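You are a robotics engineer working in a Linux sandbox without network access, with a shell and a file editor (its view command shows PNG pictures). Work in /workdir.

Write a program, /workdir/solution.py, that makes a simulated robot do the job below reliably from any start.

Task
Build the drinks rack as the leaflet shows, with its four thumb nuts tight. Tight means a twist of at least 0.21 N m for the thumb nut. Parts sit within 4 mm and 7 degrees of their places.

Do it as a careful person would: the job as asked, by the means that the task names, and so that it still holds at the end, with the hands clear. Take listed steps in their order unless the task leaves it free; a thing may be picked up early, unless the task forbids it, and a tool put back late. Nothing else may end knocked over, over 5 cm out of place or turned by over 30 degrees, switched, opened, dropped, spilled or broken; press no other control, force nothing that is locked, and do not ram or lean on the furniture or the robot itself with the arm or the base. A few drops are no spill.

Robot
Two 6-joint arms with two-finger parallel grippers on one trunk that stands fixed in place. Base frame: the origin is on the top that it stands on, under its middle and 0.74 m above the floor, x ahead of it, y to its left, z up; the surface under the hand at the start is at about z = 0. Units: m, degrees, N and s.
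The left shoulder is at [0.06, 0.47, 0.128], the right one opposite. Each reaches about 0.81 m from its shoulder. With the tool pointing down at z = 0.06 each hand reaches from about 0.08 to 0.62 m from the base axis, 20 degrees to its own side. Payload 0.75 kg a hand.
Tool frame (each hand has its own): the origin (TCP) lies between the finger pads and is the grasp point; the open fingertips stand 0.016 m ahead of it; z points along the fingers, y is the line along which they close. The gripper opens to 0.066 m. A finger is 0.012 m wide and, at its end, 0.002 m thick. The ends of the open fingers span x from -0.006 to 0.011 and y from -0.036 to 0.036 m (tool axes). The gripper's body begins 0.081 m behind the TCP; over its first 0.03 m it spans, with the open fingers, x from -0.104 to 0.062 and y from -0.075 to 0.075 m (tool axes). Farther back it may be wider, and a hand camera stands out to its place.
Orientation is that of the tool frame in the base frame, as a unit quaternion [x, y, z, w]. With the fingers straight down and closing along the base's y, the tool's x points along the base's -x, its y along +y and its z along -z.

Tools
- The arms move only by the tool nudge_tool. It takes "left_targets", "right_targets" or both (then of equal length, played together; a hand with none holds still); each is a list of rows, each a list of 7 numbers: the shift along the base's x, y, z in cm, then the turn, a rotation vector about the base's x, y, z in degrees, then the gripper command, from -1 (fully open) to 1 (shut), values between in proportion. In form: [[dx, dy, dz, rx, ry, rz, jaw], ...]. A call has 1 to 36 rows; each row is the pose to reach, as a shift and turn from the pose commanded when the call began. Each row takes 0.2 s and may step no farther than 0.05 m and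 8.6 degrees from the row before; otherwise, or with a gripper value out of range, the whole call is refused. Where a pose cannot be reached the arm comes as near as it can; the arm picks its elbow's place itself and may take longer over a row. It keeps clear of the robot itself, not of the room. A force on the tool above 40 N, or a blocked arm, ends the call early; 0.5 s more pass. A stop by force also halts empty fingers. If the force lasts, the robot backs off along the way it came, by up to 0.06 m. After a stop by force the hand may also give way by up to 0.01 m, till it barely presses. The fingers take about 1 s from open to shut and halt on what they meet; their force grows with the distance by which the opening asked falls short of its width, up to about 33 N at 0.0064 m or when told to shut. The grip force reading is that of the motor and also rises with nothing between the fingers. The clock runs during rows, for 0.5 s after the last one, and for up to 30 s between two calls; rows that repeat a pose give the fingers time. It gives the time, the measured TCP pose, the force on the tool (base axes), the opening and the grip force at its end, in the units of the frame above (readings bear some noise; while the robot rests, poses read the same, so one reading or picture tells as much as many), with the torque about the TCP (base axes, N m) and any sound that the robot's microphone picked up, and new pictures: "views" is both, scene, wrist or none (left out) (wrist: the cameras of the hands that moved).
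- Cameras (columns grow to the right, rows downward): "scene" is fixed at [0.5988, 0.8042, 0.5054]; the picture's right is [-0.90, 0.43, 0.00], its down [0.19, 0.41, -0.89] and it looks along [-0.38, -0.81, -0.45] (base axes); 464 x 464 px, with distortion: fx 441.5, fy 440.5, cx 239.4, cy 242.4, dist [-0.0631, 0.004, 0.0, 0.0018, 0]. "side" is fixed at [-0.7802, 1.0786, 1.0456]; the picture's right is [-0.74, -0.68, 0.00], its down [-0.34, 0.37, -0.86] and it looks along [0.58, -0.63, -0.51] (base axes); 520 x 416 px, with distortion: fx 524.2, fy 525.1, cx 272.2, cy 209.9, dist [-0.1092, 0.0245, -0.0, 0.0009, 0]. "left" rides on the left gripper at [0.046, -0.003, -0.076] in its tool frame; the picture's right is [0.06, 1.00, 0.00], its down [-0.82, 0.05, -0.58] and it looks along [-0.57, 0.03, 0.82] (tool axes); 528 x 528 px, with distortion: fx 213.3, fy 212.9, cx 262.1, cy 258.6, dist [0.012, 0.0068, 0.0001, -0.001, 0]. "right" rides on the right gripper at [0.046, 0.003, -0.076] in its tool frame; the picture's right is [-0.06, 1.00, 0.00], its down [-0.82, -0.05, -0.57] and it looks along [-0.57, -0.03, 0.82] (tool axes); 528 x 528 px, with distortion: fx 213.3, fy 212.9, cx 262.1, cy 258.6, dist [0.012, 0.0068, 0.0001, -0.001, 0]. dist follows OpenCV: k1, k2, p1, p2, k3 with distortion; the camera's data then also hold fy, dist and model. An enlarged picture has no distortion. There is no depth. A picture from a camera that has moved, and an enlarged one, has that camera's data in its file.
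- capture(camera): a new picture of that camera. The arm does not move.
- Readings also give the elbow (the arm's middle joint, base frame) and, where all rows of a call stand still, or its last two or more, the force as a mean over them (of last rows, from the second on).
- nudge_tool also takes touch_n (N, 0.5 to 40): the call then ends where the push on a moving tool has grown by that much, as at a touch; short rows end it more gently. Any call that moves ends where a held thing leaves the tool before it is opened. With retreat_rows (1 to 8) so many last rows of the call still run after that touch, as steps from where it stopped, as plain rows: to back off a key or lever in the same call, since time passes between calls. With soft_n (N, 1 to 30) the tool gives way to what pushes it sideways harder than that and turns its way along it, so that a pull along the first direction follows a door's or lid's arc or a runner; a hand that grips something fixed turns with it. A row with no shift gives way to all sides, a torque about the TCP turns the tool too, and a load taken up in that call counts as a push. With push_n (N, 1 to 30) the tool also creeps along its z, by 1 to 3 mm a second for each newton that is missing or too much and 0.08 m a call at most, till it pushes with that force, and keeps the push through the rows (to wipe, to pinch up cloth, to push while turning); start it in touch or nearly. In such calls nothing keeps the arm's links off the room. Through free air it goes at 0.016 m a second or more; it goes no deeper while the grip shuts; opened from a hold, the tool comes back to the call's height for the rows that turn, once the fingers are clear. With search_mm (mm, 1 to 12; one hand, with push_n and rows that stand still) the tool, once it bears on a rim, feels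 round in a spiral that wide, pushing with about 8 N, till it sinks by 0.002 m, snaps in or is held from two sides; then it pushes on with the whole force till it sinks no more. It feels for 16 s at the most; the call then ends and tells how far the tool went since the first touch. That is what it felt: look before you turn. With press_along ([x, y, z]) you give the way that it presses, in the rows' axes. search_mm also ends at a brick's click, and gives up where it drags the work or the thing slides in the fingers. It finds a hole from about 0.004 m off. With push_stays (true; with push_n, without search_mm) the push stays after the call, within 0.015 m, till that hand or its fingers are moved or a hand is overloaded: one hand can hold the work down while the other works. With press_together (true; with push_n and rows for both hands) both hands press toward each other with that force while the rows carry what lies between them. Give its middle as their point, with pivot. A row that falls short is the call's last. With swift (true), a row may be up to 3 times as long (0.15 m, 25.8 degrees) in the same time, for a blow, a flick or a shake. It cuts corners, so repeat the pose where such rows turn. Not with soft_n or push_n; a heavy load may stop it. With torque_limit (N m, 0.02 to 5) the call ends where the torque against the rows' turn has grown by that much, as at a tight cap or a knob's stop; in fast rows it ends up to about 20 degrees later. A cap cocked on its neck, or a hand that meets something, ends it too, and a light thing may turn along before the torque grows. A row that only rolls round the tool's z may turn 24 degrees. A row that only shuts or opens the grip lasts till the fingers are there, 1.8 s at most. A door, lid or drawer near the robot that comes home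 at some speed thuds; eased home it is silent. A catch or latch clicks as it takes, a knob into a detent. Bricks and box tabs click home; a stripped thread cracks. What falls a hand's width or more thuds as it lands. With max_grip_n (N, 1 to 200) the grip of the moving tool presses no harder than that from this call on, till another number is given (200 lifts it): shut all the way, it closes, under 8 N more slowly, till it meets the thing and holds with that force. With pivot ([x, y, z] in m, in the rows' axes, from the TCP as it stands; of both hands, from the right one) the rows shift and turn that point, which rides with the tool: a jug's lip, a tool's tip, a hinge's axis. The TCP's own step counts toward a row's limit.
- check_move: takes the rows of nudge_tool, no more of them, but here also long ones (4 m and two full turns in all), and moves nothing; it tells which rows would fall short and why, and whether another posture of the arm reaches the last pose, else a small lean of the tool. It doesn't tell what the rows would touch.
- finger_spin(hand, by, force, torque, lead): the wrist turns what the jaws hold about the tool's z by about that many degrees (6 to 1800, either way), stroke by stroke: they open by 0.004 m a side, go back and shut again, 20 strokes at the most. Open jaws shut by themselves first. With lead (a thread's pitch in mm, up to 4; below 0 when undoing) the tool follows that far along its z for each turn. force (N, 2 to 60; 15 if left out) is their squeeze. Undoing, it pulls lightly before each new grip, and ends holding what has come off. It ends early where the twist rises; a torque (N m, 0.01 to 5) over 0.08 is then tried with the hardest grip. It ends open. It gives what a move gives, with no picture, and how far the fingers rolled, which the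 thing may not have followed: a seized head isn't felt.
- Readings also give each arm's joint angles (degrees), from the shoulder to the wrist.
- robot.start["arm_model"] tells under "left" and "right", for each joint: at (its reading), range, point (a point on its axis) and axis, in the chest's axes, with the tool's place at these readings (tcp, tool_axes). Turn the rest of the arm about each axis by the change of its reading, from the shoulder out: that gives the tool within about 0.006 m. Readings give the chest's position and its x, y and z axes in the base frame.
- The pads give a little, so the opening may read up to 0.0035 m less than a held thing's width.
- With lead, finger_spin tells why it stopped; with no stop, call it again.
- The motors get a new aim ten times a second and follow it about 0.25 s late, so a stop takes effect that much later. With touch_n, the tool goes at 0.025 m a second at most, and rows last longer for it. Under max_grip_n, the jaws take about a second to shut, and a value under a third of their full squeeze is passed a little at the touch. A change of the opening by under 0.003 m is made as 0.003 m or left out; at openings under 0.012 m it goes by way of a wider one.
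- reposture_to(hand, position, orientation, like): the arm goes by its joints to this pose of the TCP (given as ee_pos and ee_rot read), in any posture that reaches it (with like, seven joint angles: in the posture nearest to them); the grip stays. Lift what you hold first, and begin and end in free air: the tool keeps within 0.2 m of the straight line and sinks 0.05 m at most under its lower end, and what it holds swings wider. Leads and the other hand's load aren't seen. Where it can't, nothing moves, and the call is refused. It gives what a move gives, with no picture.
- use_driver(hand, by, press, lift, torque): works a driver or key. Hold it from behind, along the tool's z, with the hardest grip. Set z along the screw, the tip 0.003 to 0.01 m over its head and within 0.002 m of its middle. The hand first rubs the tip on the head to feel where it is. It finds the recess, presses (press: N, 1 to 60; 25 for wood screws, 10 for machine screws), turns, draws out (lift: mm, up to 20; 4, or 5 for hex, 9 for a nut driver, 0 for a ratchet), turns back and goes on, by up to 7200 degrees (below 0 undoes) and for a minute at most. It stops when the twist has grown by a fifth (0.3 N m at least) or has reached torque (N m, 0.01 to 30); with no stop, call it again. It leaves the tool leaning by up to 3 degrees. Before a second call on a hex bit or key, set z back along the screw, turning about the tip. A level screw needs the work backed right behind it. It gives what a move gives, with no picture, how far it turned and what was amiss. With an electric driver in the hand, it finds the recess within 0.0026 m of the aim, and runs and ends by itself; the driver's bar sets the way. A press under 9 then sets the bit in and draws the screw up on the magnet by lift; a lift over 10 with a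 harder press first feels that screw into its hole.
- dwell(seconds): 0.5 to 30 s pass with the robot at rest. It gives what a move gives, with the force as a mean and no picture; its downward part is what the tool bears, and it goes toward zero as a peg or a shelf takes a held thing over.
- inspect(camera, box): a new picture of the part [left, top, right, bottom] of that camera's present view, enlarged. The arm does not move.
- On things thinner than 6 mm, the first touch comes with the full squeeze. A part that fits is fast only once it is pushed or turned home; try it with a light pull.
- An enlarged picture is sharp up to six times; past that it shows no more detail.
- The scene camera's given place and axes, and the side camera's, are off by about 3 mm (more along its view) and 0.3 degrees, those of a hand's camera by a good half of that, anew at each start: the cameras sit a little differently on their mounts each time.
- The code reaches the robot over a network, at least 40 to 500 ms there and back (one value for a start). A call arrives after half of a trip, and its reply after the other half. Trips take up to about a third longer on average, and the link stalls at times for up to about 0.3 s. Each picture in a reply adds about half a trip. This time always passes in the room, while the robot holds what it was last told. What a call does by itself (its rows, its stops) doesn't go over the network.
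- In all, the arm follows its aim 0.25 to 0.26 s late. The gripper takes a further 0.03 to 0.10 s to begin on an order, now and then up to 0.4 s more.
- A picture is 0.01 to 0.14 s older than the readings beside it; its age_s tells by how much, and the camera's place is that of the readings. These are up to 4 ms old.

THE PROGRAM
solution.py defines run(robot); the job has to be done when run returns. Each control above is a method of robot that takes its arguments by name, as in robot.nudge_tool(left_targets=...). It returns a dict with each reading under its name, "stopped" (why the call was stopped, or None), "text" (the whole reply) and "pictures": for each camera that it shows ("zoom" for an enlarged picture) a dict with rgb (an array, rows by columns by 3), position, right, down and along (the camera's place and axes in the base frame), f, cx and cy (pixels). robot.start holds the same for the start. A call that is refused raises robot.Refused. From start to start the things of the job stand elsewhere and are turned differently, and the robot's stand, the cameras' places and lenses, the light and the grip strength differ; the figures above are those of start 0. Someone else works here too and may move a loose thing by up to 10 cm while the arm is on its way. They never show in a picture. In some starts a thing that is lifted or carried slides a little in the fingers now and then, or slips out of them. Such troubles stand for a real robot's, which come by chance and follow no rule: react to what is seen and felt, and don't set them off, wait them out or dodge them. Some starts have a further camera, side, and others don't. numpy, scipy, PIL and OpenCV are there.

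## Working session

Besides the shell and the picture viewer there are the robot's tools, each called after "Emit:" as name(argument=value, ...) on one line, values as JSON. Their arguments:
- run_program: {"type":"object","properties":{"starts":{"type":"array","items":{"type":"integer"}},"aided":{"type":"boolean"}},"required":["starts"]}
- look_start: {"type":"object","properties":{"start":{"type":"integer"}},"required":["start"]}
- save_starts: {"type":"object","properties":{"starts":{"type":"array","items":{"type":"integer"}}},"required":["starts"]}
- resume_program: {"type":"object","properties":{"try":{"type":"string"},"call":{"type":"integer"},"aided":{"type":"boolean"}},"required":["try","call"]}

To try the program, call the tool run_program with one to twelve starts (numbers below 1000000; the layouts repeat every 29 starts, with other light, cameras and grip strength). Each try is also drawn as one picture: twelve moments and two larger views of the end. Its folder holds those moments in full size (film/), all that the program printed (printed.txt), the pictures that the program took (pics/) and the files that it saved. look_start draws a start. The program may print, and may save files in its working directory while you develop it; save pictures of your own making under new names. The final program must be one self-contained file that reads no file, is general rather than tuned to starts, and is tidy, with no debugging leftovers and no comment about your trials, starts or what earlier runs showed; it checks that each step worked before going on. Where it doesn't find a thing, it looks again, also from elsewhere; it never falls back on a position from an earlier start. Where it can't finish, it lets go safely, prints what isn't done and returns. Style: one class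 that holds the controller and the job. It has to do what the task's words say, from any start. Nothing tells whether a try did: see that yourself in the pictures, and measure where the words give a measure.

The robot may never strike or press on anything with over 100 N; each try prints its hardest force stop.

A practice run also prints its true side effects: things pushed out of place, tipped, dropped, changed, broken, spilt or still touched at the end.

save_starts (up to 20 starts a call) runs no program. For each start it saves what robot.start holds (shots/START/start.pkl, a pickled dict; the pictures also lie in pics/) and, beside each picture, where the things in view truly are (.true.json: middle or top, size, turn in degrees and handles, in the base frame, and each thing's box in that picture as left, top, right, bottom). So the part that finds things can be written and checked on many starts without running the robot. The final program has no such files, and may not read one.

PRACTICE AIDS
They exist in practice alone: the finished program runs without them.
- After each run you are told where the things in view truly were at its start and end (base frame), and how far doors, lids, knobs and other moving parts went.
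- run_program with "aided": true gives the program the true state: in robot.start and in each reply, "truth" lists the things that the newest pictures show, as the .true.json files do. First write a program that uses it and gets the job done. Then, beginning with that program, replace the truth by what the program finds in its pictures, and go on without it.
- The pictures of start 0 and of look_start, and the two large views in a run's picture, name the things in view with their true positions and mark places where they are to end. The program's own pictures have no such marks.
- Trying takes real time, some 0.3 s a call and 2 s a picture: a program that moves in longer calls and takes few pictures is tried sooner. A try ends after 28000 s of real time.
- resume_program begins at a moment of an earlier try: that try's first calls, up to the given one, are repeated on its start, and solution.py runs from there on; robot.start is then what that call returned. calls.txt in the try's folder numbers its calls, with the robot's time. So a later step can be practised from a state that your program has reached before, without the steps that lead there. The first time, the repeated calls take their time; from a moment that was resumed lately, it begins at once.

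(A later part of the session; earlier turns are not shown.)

```bash
cd /workdir && python3 dev/build.py final && python3 dev/lint.py solution.py | grep -v "np.log\|U, _\|U @"; awk 'length>120' solution.py; cp solution.py tmp/final_066.py; rm -rf tmp/dev_066; mkdir tmp/dev_066; cp dev/*.py tmp/dev_066/; md5sum solution.py; diff solution.py tmp/final_065.py; cat dev/build.py; wc -l dev/*.py
```

```text
unread attrs []
53fe8ab92a2d1beb5208e9c684e23c13  solution.py
227d226
<     leeway=shape(block(0, 0, 88, 15, 0, 54, 'unknown')),
1043,1046c1042
<         things = [thing for thing in self.things if not any(thing is t for t in skipped)]
<         shapes += [(thing.shape, self.where(thing)) for thing in things]
<         # A touch of an opening finger tips a divider in its slot, so those on the deck are given more room.
<         shapes += [(SHAPES['leeway'], self.where(t)) for t in things if t.kind == 'divider' and t.parent is self.deck]
---
>         shapes += [(thing.shape, self.where(thing)) for thing in self.things if not any(thing is t for t in skipped)]
"""build.py final|debug [tail-file] : joins the modules into /workdir/solution.py"""
import sys,re,os
D='/workdir/dev/'; mode=sys.argv[1]; out=os.environ.get('OUT','/workdir/solution.py')
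tops,bodies=[],[]
for m in 'geom shapes sight core plan search skills job'.split():
    s=open(D+m+'.py').read(); s=re.sub(r'^from (geom|shapes|sight|core|plan|search|skills) import \*\n','',s,flags=re.M)
    s=re.sub(r'^U = .*\n','',s,flags=re.M)
    k=re.search(r'^class \w+(\(\w+\))?:\n',s,flags=re.M)
    tops.append((s[:k.start()] if k else s).strip('\n'))
    if k: bodies.append(s[k.end():].strip('\n'))
init=re.match(r'(.*?)\n\n(?=    # ---)',bodies[-1],flags=re.S); bodies[-1]=bodies[-1][init.end():]; bodies.insert(0,init.group(1))
head=open(D+'head.txt').read()
text=head+'\n\n\n'.join(t for t in tops if t)+'\n\n\nclass RackBuilder:\n    """Keeps a picture of the table and of its own errors, and builds the rack step by step."""\n\n'+'\n\n'.join(bodies)+'\n'
if mode=='final':
    text=text.replace("    def log(self, *a):\n        pass\n\n","")
    text=re.sub(r'^ *self\.log\(.*\n','',text,flags=re.M)
    text=re.sub(r'^.*# LOG\n','',text,flags=re.M)
    text+='\n\ndef run(robot):\n    RackBuilder(robot).build()\n'
else:
    text="import os; os.environ['OMP_NUM_THREADS']=os.environ['OPENBLAS_NUM_THREADS']='1'\n"+text+open(D+'devlog.py').read().replace('from job import *','import traceback')+'\nclass X(Log,RackBuilder): pass\ncv2.setNumThreads(1)\n'
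    text+=open(sys.argv[2]).read() if len(sys.argv)>2 else '''def run(robot):
    s=X(Spy(robot))
    try: s.build()
    except Exception: s.say(traceback.format_exc()); s.save()
'''
open(out,'w').write(text)
    21 dev/arm.py
    26 dev/build.py
    19 dev/cal1.py
    14 dev/cal2.py
    19 dev/cal3.py
    45 dev/cal4.py
     9 dev/cal5.py
    37 dev/cm.py
   358 dev/core.py
    19 dev/deckway.py
    82 dev/devlog.py
    75 dev/dry.py
     4 dev/ed.py
    28 dev/explib.py
    18 dev/eyes.py
    22 dev/fake.py
    17 dev/fr.py
    21 dev/gauges.py
    43 dev/geo.py
     7 dev/geo2.py
     7 dev/geo3.py
   122 dev/geom.py
   213 dev/job.py
    18 dev/kin.py
    24 dev/lint.py
    33 dev/models.py
    15 dev/montage.py
    18 dev/nuts.py
    19 dev/ov.py
     6 dev/pics.py
   468 dev/plan.py
    43 dev/reach.py
    18 dev/replay.py
    32 dev/rs.py
    25 dev/rs2.py
   382 dev/search.py
   109 dev/shapes.py
   182 dev/sight.py
    76 dev/sim.py
   604 dev/skills.py
    15 dev/slides.py
    18 dev/stats.py
    18 dev/t1.py
    43 dev/t_.py
    13 dev/tab.py
    15 dev/tile.py
    26 dev/tp.py
   148 dev/vis.py
  3594 total
```

```bash
cd /workdir && sed -n 1,520p solution.py
```

```text
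"""Builds the two-tier drinks rack of the leaflet and tightens its four thumb nuts.

The arms' readings are off by some millimetres and degrees, so the hands' cameras guide them: the edges of
the parts' shapes are matched to enlarged pictures, and one Kalman filter keeps the poses of all parts together
with the errors of each arm. Every part is found, gripped, measured in the fingers, lined up, set in and looked at
again before the next step begins. A part that has been moved or has fallen is looked for anew.
"""

from contextlib import suppress
from functools import cache
from heapq import heappop, heappush
from itertools import chain, islice, product, takewhile, zip_longest
from types import SimpleNamespace as Record

import cv2
import numpy as np
from scipy.spatial import ConvexHull
from scipy.spatial.distance import cdist
from scipy.spatial.transform import Rotation

MM, DEG = 1e-3, np.pi / 180
UP = np.array([0., 0., 1.])


# ---------------------------------------------------------------- poses

def unit(vectors):
    return vectors / (np.linalg.norm(vectors, axis=-1, keepdims=True) + 1e-12)


def turn(vector):
    return cv2.Rodrigues(np.asarray(vector, float))[0]


def turn_of(matrix):
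    return Rotation.from_matrix(matrix[:3, :3]).as_rotvec()


def pose(place=(0, 0, 0), axes=None):
    T = np.eye(4)
    T[:3, 3] = place
    if axes is not None:
        T[:3, :3] = axes
    return T


def spin(axis, angle):
    """Rotation matrix about the x, y or z axis (0, 1, 2)."""
    R, i, j = np.eye(3), (axis + 1) % 3, (axis + 2) % 3
    R[i, i] = R[j, j] = np.cos(angle)
    R[j, i] = np.sin(angle)
    R[i, j] = -R[j, i]
    return R


def inverse(T):
    return pose(-T[:3, :3].T @ T[:3, 3], T[:3, :3].T)


def apply(T, points):
    return np.asarray(points) @ T[:3, :3].T + T[:3, 3]


def twist(step, centre=np.zeros(3)):
    """The motion that turns by step[3:] about centre and shifts by step[:3]."""
    R = turn(step[3:])
    return pose(centre - R @ centre + step[:3], R)


def untwist(T, centre=np.zeros(3)):
    return np.r_[apply(T, centre) - centre, turn_of(T)]


def raised(T, height):
    return pose(height * UP) @ T


def pointing(yaw, tilt):
    """Tool axes with the fingers down, then leaned forward by tilt and turned by yaw."""
    return spin(2, yaw) @ spin(1, np.pi - tilt)


# ---------------------------------------------------------------- arm

UPPER_ARM, FOREARM, HAND = np.array([.0596, 0, .3]), .3, .1998
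TOOL_AXES = spin(1, np.pi / 2)
JOINT_AXES = (2, 1, 1, 0, 1, 0)


def links(q):
    """Frames of the six links and of the tool, from the shoulder."""
    frames, T = [], np.eye(4)
    for offset, axis, angle in zip((0, 0, UPPER_ARM, (FOREARM, 0, 0), 0, 0), JOINT_AXES, q):
        T = T @ pose(offset, spin(axis, angle))
        frames.append(T)
    return frames + [T @ pose((HAND, 0, 0), TOOL_AXES)]


def joints_for(T):
    """Joint angles (elbow up) for a tool pose given from the shoulder, or None."""
    wrist, upper = T[:3, 3] - HAND * T[:3, 2], np.hypot(UPPER_ARM[0], UPPER_ARM[2])
    span = np.sqrt(wrist @ wrist)
    if not .1 < span < upper + FOREARM - 1e-4:
        return None
    waist, rise = np.arctan2(wrist[1], wrist[0]), np.arcsin(wrist[2] / span)
    shoulder = (np.arcsin((upper ** 2 + span ** 2 - FOREARM ** 2) / (2 * upper * span))
                - rise - np.arctan2(UPPER_ARM[0], UPPER_ARM[2]))
    slope = np.arccos((FOREARM ** 2 + span ** 2 - upper ** 2) / (2 * FOREARM * span)) - rise
    M = (spin(2, waist) @ spin(1, slope)).T @ T[:3, :3] @ TOOL_AXES.T
    return np.array([waist, shoulder, slope - shoulder, np.arctan2(M[1, 0], -M[2, 0]),
                     np.arccos(np.clip(M[0, 0], -1, 1)), np.arctan2(M[0, 1], M[0, 2])])


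def jacobian(q):
    frames = links(q)
    axes = np.array([T[:3, axis] for T, axis in zip(frames, JOINT_AXES)])
    levers = frames[6][:3, 3] - np.array([T[:3, 3] for T in frames[:6]])
    return np.c_[np.cross(axes, levers), axes].T


def gravity(q):
    """Rough torque of the arm's own weight on each joint."""
    frames = links(q)
    torque = np.zeros(6)
    for link, mass, centre in ((1, .8, (.02, 0, .226)), (2, .74, (.19, 0, 0)), (5, .8, (.09, 0, .015))):
        at = apply(frames[link], centre)
        for j in range(link + 1):
            lever, axis = at - frames[j][:3, 3], frames[j][:3, JOINT_AXES[j]]
            torque[j] += 9.81 * mass * (lever[0] * axis[1] - lever[1] * axis[0])
    return torque


# ---------------------------------------------------------------- shapes (lengths in mm)

COLOURS = dict(table=(97, 115, 102), plate=(160, 161, 173), card=(163, 159, 155), wood=(145, 126, 100),
               nut=(50, 50, 50), divider=(170, 117, 124), red=(160, 72, 62), orange=(165, 110, 52),
               yellow=(178, 158, 57), green=(69, 130, 76), blue=(57, 92, 142), purple=(108, 82, 138),
               post=(150, 150, 163), sign=(175, 168, 162), wall=(88, 88, 95), stud=(120, 118, 118),
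               hole=(18, 18, 18), finger=(45, 45, 45), stripe=(57, 62, 115), unknown=(np.nan,) * 3)


def solid(corners, colour, rounding=0.):
    """A convex solid: its face planes, and its edges with the two faces that meet in each."""
    corners = np.asarray(corners, float) * MM
    hull = ConvexHull(corners)
    _, first, face = np.unique(np.round(hull.equations, 6) + 0., axis=0, return_index=True, return_inverse=True)
    face = face.ravel()
    edges = np.array([(*np.delete(triangle, k), face[i], face[j]) for i, triangle in enumerate(hull.simplices)
                      for k, j in enumerate(hull.neighbors[i]) if face[i] < face[j]])
    return Record(planes=hull.equations[first] * [1, 1, 1, -1], edges=corners[edges[:, :2]], faces=edges[:, 2:],
                  colours=np.tile(COLOURS[colour], (len(first), 1)), corners=corners,
                  rounding=np.full(len(edges), rounding * MM))


def block(x, y, size_x, size_y, foot, top, colour, rounding=0.):
    return [solid([(x + a * size_x / 2, y + b * size_y / 2, z) for a in (-1, 1) for b in (-1, 1)
                   for z in (foot, top)], colour, rounding)]


def disc(x, y, width, foot, top, colour, sides=12):
    radius = width / (1 + np.cos(np.pi / sides))
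    return [solid([(x + radius * np.cos(a), y + radius * np.sin(a), z)
                   for a in np.arange(sides) * 2 * np.pi / sides for z in (foot, top)], colour)]


def spokes(*drums):
    """Bars that, set down four times at 45 degrees, fill eight-sided drums (width, foot, top)."""
    return [block(0, 0, width, .42 * width, foot, top, 'unknown') for width, foot, top in drums]


def socket(x, y, size_x, size_y, foot, height, rim=1.5, chamfer=2.):
    """Four walls, 3 mm thick, with a chamfered mouth."""
    top = foot + height
    cut = ((0, foot), (0, top), (rim, top), (3, top - chamfer), (3, foot))
    return [solid([(x + a * (size_x / 2 - inset), y + b * (size_y / 2 - inset), z) for a, b in ends
                   for inset, z in cut], 'wall')
            for ends in (((-1, -1), (-1, 1)), ((1, -1), (1, 1)), ((-1, -1), (1, -1)), ((-1, 1), (1, 1)))]


def shape(*pieces):
    """Joins pieces (lists of solids) into one shape; each piece also gives one box to keep clear of."""
    solids = [s for piece in pieces for s in piece]
    counts = [len(s.planes) for s in solids]
    first = np.cumsum([0] + counts[:-1])
    bounds = np.array([(c.min(0), c.max(0)) for c in (np.concatenate([s.corners for s in p]) for p in pieces)])
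    joined = {key: np.concatenate([vars(s)[key] for s in solids])
              for key in ('planes', 'edges', 'colours', 'corners', 'rounding')}
    return Record(**joined, faces=np.concatenate([s.faces + k for s, k in zip(solids, first)]), first=first,
                  owner=np.repeat(np.arange(len(solids)), counts), boxes=bounds,
                  low=bounds[:, 0].min(0), high=bounds[:, 1].max(0))


FLOOR = 18
TAG_COLOURS = ('green', 'blue', 'purple', 'red', 'orange', 'yellow')
TAG_SLOTS = [(-63, y) for y in (86, 0, -86)]
DIVIDER_SLOTS = [(2, y) for y in (43, -43)]
CORNERS = [(56, 145), (-56, 145), (56, -145), (-56, -145)]
SIGN_SLOT = (64, 0)
TRAY_DIVIDERS = [(-110, y) for y in (78, 26, -26, -78)]
TRAY_POSTS = [(90, y) for y in (87, 29, -29, -87)]
BAYS = ([socket(*at, 19, 43, FLOOR, 8) for at in TAG_SLOTS] + [socket(*at, 87, 12, FLOOR, 12) for at in DIVIDER_SLOTS])
POST_MARKS = [block(0, 0, *size, z, z + 10, 'nut')[0] for z in range(25, 126, 20) for size in ((20.2, 6), (6, 20.2))]
SHAPES = dict(
    clutter=shape(block(400, 0, 500, 1100, 0, 190, 'unknown')),
    heap=shape(block(0, 0, 200, 400, -400, 65, 'unknown')),
    table=shape(block(300, 0, 900, 1400, -20, 0, 'table')),
    room=shape(block(300, -680, 1600, 100, 0, 900, 'unknown'), block(750, 0, 100, 1600, 0, 900, 'unknown'),
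               block(400, 900, 700, 560, 0, 150, 'unknown')),
    base=shape(block(0, 0, 150, 324, 4, FLOOR, 'plate'), *BAYS,
               *[socket(*at, 26.8, 26.8, FLOOR, 28, 1, 3) for at in CORNERS]),
    deck=shape(block(0, 0, 150, 324, FLOOR - 3, FLOOR, 'plate'), *BAYS, socket(*SIGN_SLOT, 12, 157, FLOOR, 12),
               *[block(x, 0, 3, 324, 0, FLOOR - 3, 'plate') for x in (-73.5, 73.5)],
               *[disc(*at, 7.6, FLOOR - 3.05, FLOOR + .05, 'hole') for at in CORNERS]),
    tray=shape(block(-25, 0, 290, 230, 0, 8, 'wood'), socket(0, 0, 13, 159, 8, 10),
               *[socket(*at, 89, 13, 8, 10) for at in TRAY_DIVIDERS],
               *[socket(*at, 28.8, 28.8, 8, 22, 1, 3) for at in TRAY_POSTS]),
    leaflet=shape(block(2, 0, 4, 428, 0, 306, 'card')),
    easel=shape(block(70, 0, 140, 428, 0, 306, 'unknown')),
    pedestal=shape(*spokes((200, 0, 9), (132, 9, 78), (108, 78, 165))),
    housing=shape(block(-135, 0, 140, 130, 0, 58, 'unknown')),
    foot=shape(*spokes((104, 0, 46), (84, 46, 62), (66, 62, 100))),
    mast=shape(disc(0, 0, 40, 0, 800, 'unknown', 8)),
    hand=shape(block(0, 0, 56, 152, -114, -80, 'unknown'), block(-65, 0, 100, 56, -140, -88, 'unknown'),
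               block(46, 0, 40, 48, -108, -66, 'unknown'), disc(0, 0, 84, -245, -114, 'unknown', 8)),
    grasp=shape(block(3, 0, 18, 76, 0, 16, 'unknown')),
    divider=shape(block(0, 0, 80, 5, 0, 50, 'divider', 1)),
    leeway=shape(block(0, 0, 88, 15, 0, 54, 'unknown')),
    post=shape(block(0, 0, 20, 20, 0, 150, 'post', 1) + POST_MARKS, disc(0, 0, 5.8, 150, 166, 'stud', 8)),
    sign=shape(block(0, 0, 5, 150, 0, 60, 'sign', .5) + block(-2.5, 0, .1, 149, 54, 59.5, 'stripe')),
    nut=shape(disc(0, 0, 28.3, 4, 16, 'nut', 20) + disc(0, 0, 18, 0, 4, 'nut') + disc(0, 0, 6.7, -.05, 16.05, 'hole')),
    **{colour: shape(block(0, 0, 11.6, 35.6, 0, 30, colour, 1)) for colour in TAG_COLOURS})
KNUCKLE = [(x, y, 1) for x in (11.6, -5.8) for y in (1.3, 8.1)]
FINGER = [(KNUCKLE + [(x, y, z) for x, z in ((9, 16), (-2, 15.5)) for y in (0, 2.3)], 'finger'),
          (KNUCKLE + [(21, 5, -40), (21.5, 24, -42), (-21, 6.5, -61), (-21, 28, -61), (22, 5, -61), (22, 28, -61)],
           'unknown'),
          ([(x, y, z) for x, z in ((20, -42), (25, -44), (28, -50), (28, -60), (18, -82), (-22, -82), (-21, -61))
            for y in (4.5, 29)], 'unknown')]
FINGERS = {side: shape(*[[solid(np.array(corners) * [1, side, 1], colour)] for corners, colour in FINGER])
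           for side in (-1, 1)}


# ---------------------------------------------------------------- matching shapes to pictures
# A scene is a list of (shape, pose in the camera's frame).

POINT_GAP = 6
CONTRAST = np.array([[1 / 3, 1 / 3, 1 / 3], [1.2, -1.2, 0], [.7, .7, -1.4]], np.float32).T


def project(view, points):
    return points[..., :2] / points[..., 2:] * view.f + view.centre


def rays(view, pixels):
    pixels = np.asarray(pixels, float)
    return np.concatenate([(pixels - view.centre) / view.f, np.ones(pixels.shape[:-1] + (1,))], -1)


def cast(scene, directions, up):
    """Depth, shaded colour and scene index of what each ray meets first."""
    count = len(directions)
    depth, colour, who = np.full(count, np.inf), np.full((count, 3), np.nan), np.full(count, -1)
    for k, (form, T) in enumerate(scene):
        eye, way = -T[:3, 3] @ T[:3, :3], directions @ T[:3, :3] + 1e-9
        a, b = (form.low - 1e-4 - eye) / way, (form.high + 1e-4 - eye) / way
        near, far = np.minimum(a, b).max(1), np.maximum(a, b).min(1)
        i = np.flatnonzero((near < far) & (far > 0) & (near < depth))
        if not len(i):
            continue
        slope = (way[i] @ form.planes[:, :3].T).astype(np.float32)
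        slope[slope == 0] = 1e-12
        reach = (form.planes[:, 3] - form.planes[:, :3] @ eye).astype(np.float32) / slope
        entry = np.where(slope < 0, reach, -np.inf)
        near = np.maximum.reduceat(entry, form.first, 1)
        far = np.minimum.reduceat(np.where(slope < 0, np.inf, reach), form.first, 1)
        near[(near > far) | (near <= 0)] = np.inf
        hit = near.min(1) < depth[i]
        face = np.where(form.owner == near[hit].argmin(1)[:, None], entry[hit], -np.inf).argmax(1)
        light = .6 + .4 * np.clip(form.planes[face, :3] @ (up @ T[:3, :3]), 0, 1)
        depth[i[hit]], colour[i[hit]], who[i[hit]] = near[hit].min(1), form.colours[face] * light[:, None], k
    return depth, colour, who


def outline(view, scene, which, most=2400):
    """Points on the edges of the shapes `which` that should show, with the contrast expected across each."""
    found = []
    for k in which:
        form, T = scene[k]
        front = (form.planes[:, :3] @ (-T[:3, 3] @ T[:3, :3]) > form.planes[:, 3])[form.faces]
        normals = form.planes[form.faces, :3] @ T[:3, :3].T
        bend = (normals[:, 0] * normals[:, 1]).sum(1)
        shown = front.any(1) & (~front.all(1) | (bend < .85))
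        ends, crease, corner = apply(T, form.edges[shown]), front.all(1)[shown], normals[shown].sum(1)
        run = ends[:, 1] - ends[:, 0]
        outward = unit(np.where(crease[:, None], corner, np.cross(ends[:, 0], run)))
        outward *= np.sign((outward * corner).sum(1))[:, None]
        inset = form.rounding[shown, None] * (outward - corner / (1 + bend[shown, None]))
        count = np.linalg.norm(run, axis=1) * view.f / np.maximum(ends[:, :, 2].mean(1), .05) / POINT_GAP
        count = np.clip(count, 1, 150).astype(int)
        j = np.repeat(np.arange(len(ends)), count)
        share = (np.arange(count.sum()) - np.repeat(np.cumsum(count) - count, count) + .5) / count[j]
        found.append(np.c_[ends[j, 0] + share[:, None] * run[j], run[j], inset[j], crease[j], np.full(len(j), k)])
    found = np.concatenate(found)
    found = found[found[:, 2] > .02]
    pixels = project(view, found[:, :3])
    inside = np.flatnonzero(((pixels > 3) & (pixels < view.size - 4)).all(1))
    inside = inside[np.linspace(0, len(inside) - 1, min(len(inside), most)).astype(int)]
    points, run, inset, crease, owner = np.split(found[inside], [3, 6, 9, 10], 1)
    pixels = pixels[inside]
    across = unit((project(view, points + 1e-3 * run) - pixels)[:, ::-1] * [-1, 1])
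    depth, colour, who = cast(scene, rays(view, np.r_[pixels - 1.5 * across, pixels + 1.5 * across, pixels]), view.up)
    before, after, _ = np.log(colour.reshape(3, -1, 3) + 8)
    change = (after - before) @ CONTRAST
    strength = np.linalg.norm(change, axis=1)
    keep = ((depth.reshape(3, -1)[2] > points[:, 2] - 5e-4) & (strength > .15)
            & (who.reshape(3, -1)[:2] == owner[:, 0]).any(0))
    points = (points + inset)[keep]
    return Record(points=points, pixels=project(view, points), across=across[keep], change=unit(change[keep]),
                  strength=np.maximum(strength[keep], .25), crease=crease[keep, 0] > 0)


def edge_peaks(view, edge, reach):
    """Offsets and weights of the matching colour steps across each outline point."""
    steps = np.arange(-reach - 3, reach + 4)
    along, profile = edge.across[:, ::-1] * [1, -1], 0
    for k in range(-2, 3):
        at = ((edge.pixels + k * along)[:, None] + steps[:, None] * edge.across[:, None]).astype(np.float32)
        profile = profile + cv2.remap(view.image, at[..., 0], at[..., 1], cv2.INTER_LINEAR,
                                      borderMode=cv2.BORDER_REPLICATE)
    rise = 2 * (profile[:, 3:-1] - profile[:, 1:-3]) / (profile[:, 4:] + profile[:, :-4])
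    rise = np.einsum('psc,pc->ps', rise, edge.change @ CONTRAST.T)
    rise = np.maximum(rise, -rise * np.where(edge.crease, .7, .25)[:, None])
    a, b, c = rise[:, :-2], rise[:, 1:-1], rise[:, 2:]
    offset = steps[3:-3] + np.clip(.5 * (a - c) / np.minimum(a - 2 * b + c, -1e-6), -.5, .5)
    return offset, np.where((b >= a) & (b > c) & (b > .05), np.minimum(b / (.4 * edge.strength[:, None]), 1), 0)


def slide(view, edge, centre, doubt):
    """The likeliest pixels of the outline: each of a few bendings that doubt allows is slid over the picture."""
    root = np.linalg.cholesky(doubt)
    motion = image_motion(view, edge.points, centre) @ root
    shift = motion.mean(0)
    reach = float(np.clip(3 * np.linalg.norm(shift, axis=1).max(), 6, 110))
    stride = max(1, round(reach / 18))
    _, sizes, modes = np.linalg.svd((motion - shift).reshape(-1, 6) / np.sqrt(len(motion)), full_matrices=False)
    counts = np.minimum((sizes[:2] / max(stride, 1.5)).astype(int), (3, 2))
    image = np.log(cv2.GaussianBlur(view.image, (0, 0), .7 * stride + .3)[::stride, ::stride]) @ CONTRAST
    reach = int(reach / stride)
    pad = reach + 40
    slopes = np.pad(np.dstack([cv2.Sobel(image, -1, 1, 0, scale=.25), cv2.Sobel(image, -1, 0, 1, scale=.25)]),
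                    ((pad, pad), (pad, pad), (0, 0)))
    some = np.linspace(0, len(edge.pixels) - 1, min(len(edge.pixels), 150)).astype(int)
    weights = (np.c_[edge.change * edge.across[:, :1], edge.change * edge.across[:, 1:]]
               / (.25 * edge.strength[:, None]))[some].astype(np.float32)
    against = np.where(edge.crease[some], .6, -.3).astype(np.float32)
    moves = stride * np.dstack(np.meshgrid(*[np.arange(-reach, reach + 1)] * 2))
    spread = np.linalg.inv(shift @ shift.T + 9 * np.eye(2))
    places = []
    for amounts in product(*[np.arange(-n, n + 1) * 2.6 / (n + .5) for n in counts]):
        pixels = project(view, apply(twist(root @ (amounts @ modes[:2]), centre), edge.points))
        cells = np.clip(np.round(pixels[some] / stride).astype(int) + pad, reach, len(slopes) - reach - 1)
        score = np.array([slopes[y - reach:y + reach + 1, x - reach:x + reach + 1] @ w
                          for (x, y), w in zip(cells, weights)]).clip(-1, 1)
        score = np.where(score > 0, score, -score * against[:, None, None]).mean(0)
        score -= .012 * (((moves @ spread) * moves).sum(2) + np.dot(amounts, amounts))
        best = np.unravel_index(score.argmax(), score.shape)
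        places.append((score[best], pixels + moves[best]))
    return [pixels for _, pixels in sorted(places, key=lambda place: -place[0])[:4]]


def image_motion(view, points, centre):
    """How the pixels of points change with a twist about centre."""
    J = np.zeros((len(points), 2, 3))
    J[:, 0, 0] = J[:, 1, 1] = 1
    J[:, :, 2] = -points[:, :2] / points[:, 2:]
    J *= view.f / points[:, 2, None, None]
    return np.concatenate([J, np.cross((points - centre)[:, None], J)], 2)


def match(view, scene, which, centre, doubt):
    """The twist about centre, of covariance doubt, that lays the shapes `which` on the picture.

    Also gives the information that the picture holds on it, and the share of the outline that was found."""
    prior, first = np.linalg.inv(doubt), outline(view, scene, which)
    best = Record(step=np.zeros(6), information=0 * prior, score=0., count=len(first.points))
    if best.count < 12:
        return best
    J = image_motion(view, first.points, centre)
    reach = 3 * np.sqrt(np.einsum('pia,ab,pib->pi', J, doubt, J).mean(0).max())
    for goal in slide(view, first, centre, doubt) + [None] if reach > 8 else [None]:
        M, edge = np.eye(4), first
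        for _ in range(3 * (goal is not None)):
            points = apply(M, first.points)
            J = image_motion(view, points, centre).reshape(-1, 6)
            pull = J.T @ (goal - project(view, points)).ravel() / len(points) - prior @ untwist(M, centre)
            M = twist(np.linalg.solve(J.T @ J / len(points) + prior, pull), centre) @ M
        for stage, widths in enumerate(((6, 4, 2.5) if reach > 8 else (4, 2.5), (2, 1.3, .8))):
            if stage or goal is not None:
                edge = outline(view, [(form, M @ T if k in which else T) for k, (form, T) in enumerate(scene)], which)
            if len(edge.points) < 12:
                break
            rest, each = apply(inverse(M), edge.points), np.arange(len(edge.points))
            offset, quality = edge_peaks(view, edge, int(3 * widths[0]) + 1)
            for width in np.repeat(widths, 3):
                points = apply(M, rest)
                miss = offset - ((project(view, points) - edge.pixels) * edge.across).sum(1)[:, None]
                weight = quality / (1 + (miss / width) ** 2 / 2) ** 2
                miss, weight = miss[each, weight.argmax(1)], weight.max(1)
                J = (image_motion(view, points, centre) * edge.across[:, :, None]).sum(1)
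                scaled = weight / (max(width, 1) ** 2 * max(1, len(weight) / 100))
                information = J.T @ (scaled[:, None] * J)
                pull = J.T @ (scaled * miss) - prior @ untwist(M, centre)
                M = twist(np.linalg.solve(information + prior, pull), centre) @ M
        else:
            found = (np.abs(miss) < max(1.2, .35 * MM * view.f / points[:, 2].mean())) & (weight > .1)
            if found.mean() > best.score:
                best = Record(step=untwist(M, centre), information=information, score=found.mean(), count=len(miss))
            if best.score > .8:
                break
    return best


# ---------------------------------------------------------------- the arms' figures

JOINT_LOW = np.array([-150, -60, -69, -140, 14, -168]) * DEG
JOINT_HIGH = np.array([150, 66, 80, 140, 122, 168]) * DEG
STIFFNESS = np.array([43, 265, 227, 10.4, 37, 10.4])
FULL_OPEN = .066
# What is estimated for each arm: joint offsets, the stand's place, the camera's mount, and
# joint offsets that hold only near the present posture.
OFFSET, STAND, MOUNT, LOCAL = slice(0, 6), slice(6, 12), slice(12, 18), slice(18, 24)
ARM_DOUBT = np.r_[np.array([1, 1, 1, 2.5, 2.5, 2.5]) * DEG, [5 * MM, 4 * MM, 2 * MM], [.35 * DEG] * 3,
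                  [2 * MM] * 3, [.2 * DEG] * 3, np.array([.04, .04, .05, .12, .12, .12]) * DEG]
# A joint trails its command by: bias + direction * (friction + rubbing * |torque|) + give * torque.
TRAIL = np.array([[0, .26, 0, 0], [0, .15, .08, 0], [0, .35, 0, 0], [0, .13, 0, 0], [0, .1, 0, 0],
                  [0, .28, 0, 0]]) * DEG
TRAIL_DOUBT = np.array([[.1, .1, 0, 0], [.6, .12, .03, .15], [.5, .1, 0, .1], [.3, .06, 0, 1], [.3, .06, 0, .6],
                        [.1, .1, 0, 0]]) * DEG


def doubts(across, height, tilt, yaw):
    """Standard deviations of a pose, given in mm and degrees."""
    return np.array([across * MM, across * MM, height * MM, tilt * DEG, tilt * DEG, yaw * DEG])


def name_of(item):
    return f'{item.kind} tag' if item.kind in TAG_COLOURS else item.kind


def middle_of(thing):
    return (thing.shape.low + thing.shape.high) / 2


def carry_over(T, centre):
    """Turns a small twist in the frame T into a twist about centre in the outer frame."""
    R, A = T[:3, :3], np.zeros((6, 6))
    A[:3, :3] = A[3:, 3:] = R
    A[:3, 3:] = np.cross(R.T, centre - T[:3, 3]).T
    return A


# ---------------------------------------------------------------- room taken up by an arm

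def finger_points():
    """Points on one shut finger (on the side of +y), in the tool's frame."""
    points = []
    for z in np.linspace(16, -80, 13):
        low, high, inner, outer = (np.interp(-z, (-16, 40, 61, 82), row) for row in
                                   ((-2, -16, -21, -22), (10, 21, 28, 22), (0, 5, 5, 5), (2.5, 24, 28, 29)))
        points += [(x, y, z) for x in np.linspace(low, high, 2 if z > -8 else 4) for y in (inner, outer)]
    return np.array(points) * MM


FINGER_POINTS = finger_points()
# Balls (x, y, z, radius) round the gripper's body, in the tool's frame, and round the arm's links.
BODY_BALLS = np.array([(x, y, -95, 18) for x in (-12, 12) for y in range(-63, 64, 18)]
                      + [(x, y, z, 21) for x, z in ((-96, -110), (-74, -118), (-50, -122)) for y in (-10, 10)]
                      + [(48, 0, -85, 17), (32, 0, -92, 15), (0, 0, -130, 38), (0, 0, -160, 42), (0, 0, -195, 52)]) * MM
FOREARM_BALLS = np.array([(x, 0, 0, 48 if x > 170 or x < 40 else 32) for x in range(0, 300, 35)]) * MM
UPPER_BALLS = np.array([(0, 0, z, 42) for z in range(60, 301, 40)]) * MM
# The robot keeps its hands off its own body: heights, and the radii of the barred zones there.
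PEDESTAL_ZONE, MAST_ZONE = ((.09, .11, .18, .22), (.116, .06, .06, 0)), ((.045, .11), (.063, .03))
MAST_FOOT, MAST_LEAN = .08, 16 * DEG

SMALL = TAG_COLOURS + ('nut',)
PAD = np.array([3.5, 0, 8]) * MM
JOINT_REACH = np.array([.5, .5, .45, .25, .25, .18])
# Ways to grip: the part's axis along which the fingers close, its width there, the point down to
# which the fingertips go (mm), and how much less the grip is liked.
GRIPS = dict(
    divider=[(1, 5, (0, 0, 16), 0), (1, 5, (22, 0, 16), 1), (1, 5, (-22, 0, 16), 1), (1, 5, (0, 0, 26), 1)],
    post=[(axis, 20, (0, 0, z), cost) for axis in (0, 1) for z, cost in ((120, .5), (100, 0), (78, .2))],
    sign=[(0, 5, (0, 0, 18), 0), (0, 5, (0, 0, 32), 1)],
    deck=[(1, 12, (2, y, FLOOR + .8), 0) for y in (43, -43)],
    **{colour: [(0, 12, (0, 0, 11), 0), (1, 36, (0, 0, 11), 1.)] for colour in TAG_COLOURS})
NUT_WIDTH = 28.3 * MM
TURNS = dict(post=4, sign=1, deck=1, nut=6)
DEPTH = dict(divider=.012, sign=.012, post=.028, deck=.016, nut=.007, **{colour: .008 for colour in TAG_COLOURS})


def hand_balls(opening, load=None):
    finger = FINGER_POINTS + (0, opening / 2, 0)
    points = np.r_[finger, finger * [1, -1, 1], np.zeros((0, 3)) if load is None else load]
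    return np.r_[BODY_BALLS, np.c_[points, np.full(len(points), MM)]]


def pad_height(tilt):
    """How far the middle of the pads is over the fingertips' lowest corner, at a tilt in degrees."""
    return (8 * np.cos(tilt * DEG) + 5.5 * np.sin(abs(tilt) * DEG)) * MM


def grips_for(kind):
    """Tool poses in the part's frame."""
    if kind == 'nut':
        axes = [(pointing(yaw * DEG, tilt * DEG), tilt) for yaw in range(0, 360, 20) for tilt in (0, 20, 35)]
        return [Record(T=pose(.011 * UP - R @ PAD, R), width=NUT_WIDTH, cost=tilt / 30, tilt=tilt) for R, tilt in axes]
    grips = []
    for axis, width, point, cost in GRIPS[kind]:
        for yaw in (0, 180):
            for tilt in range(-80, 81, 10):
                axes = pointing((yaw + 90 * (1 - axis)) * DEG, tilt * DEG)
```

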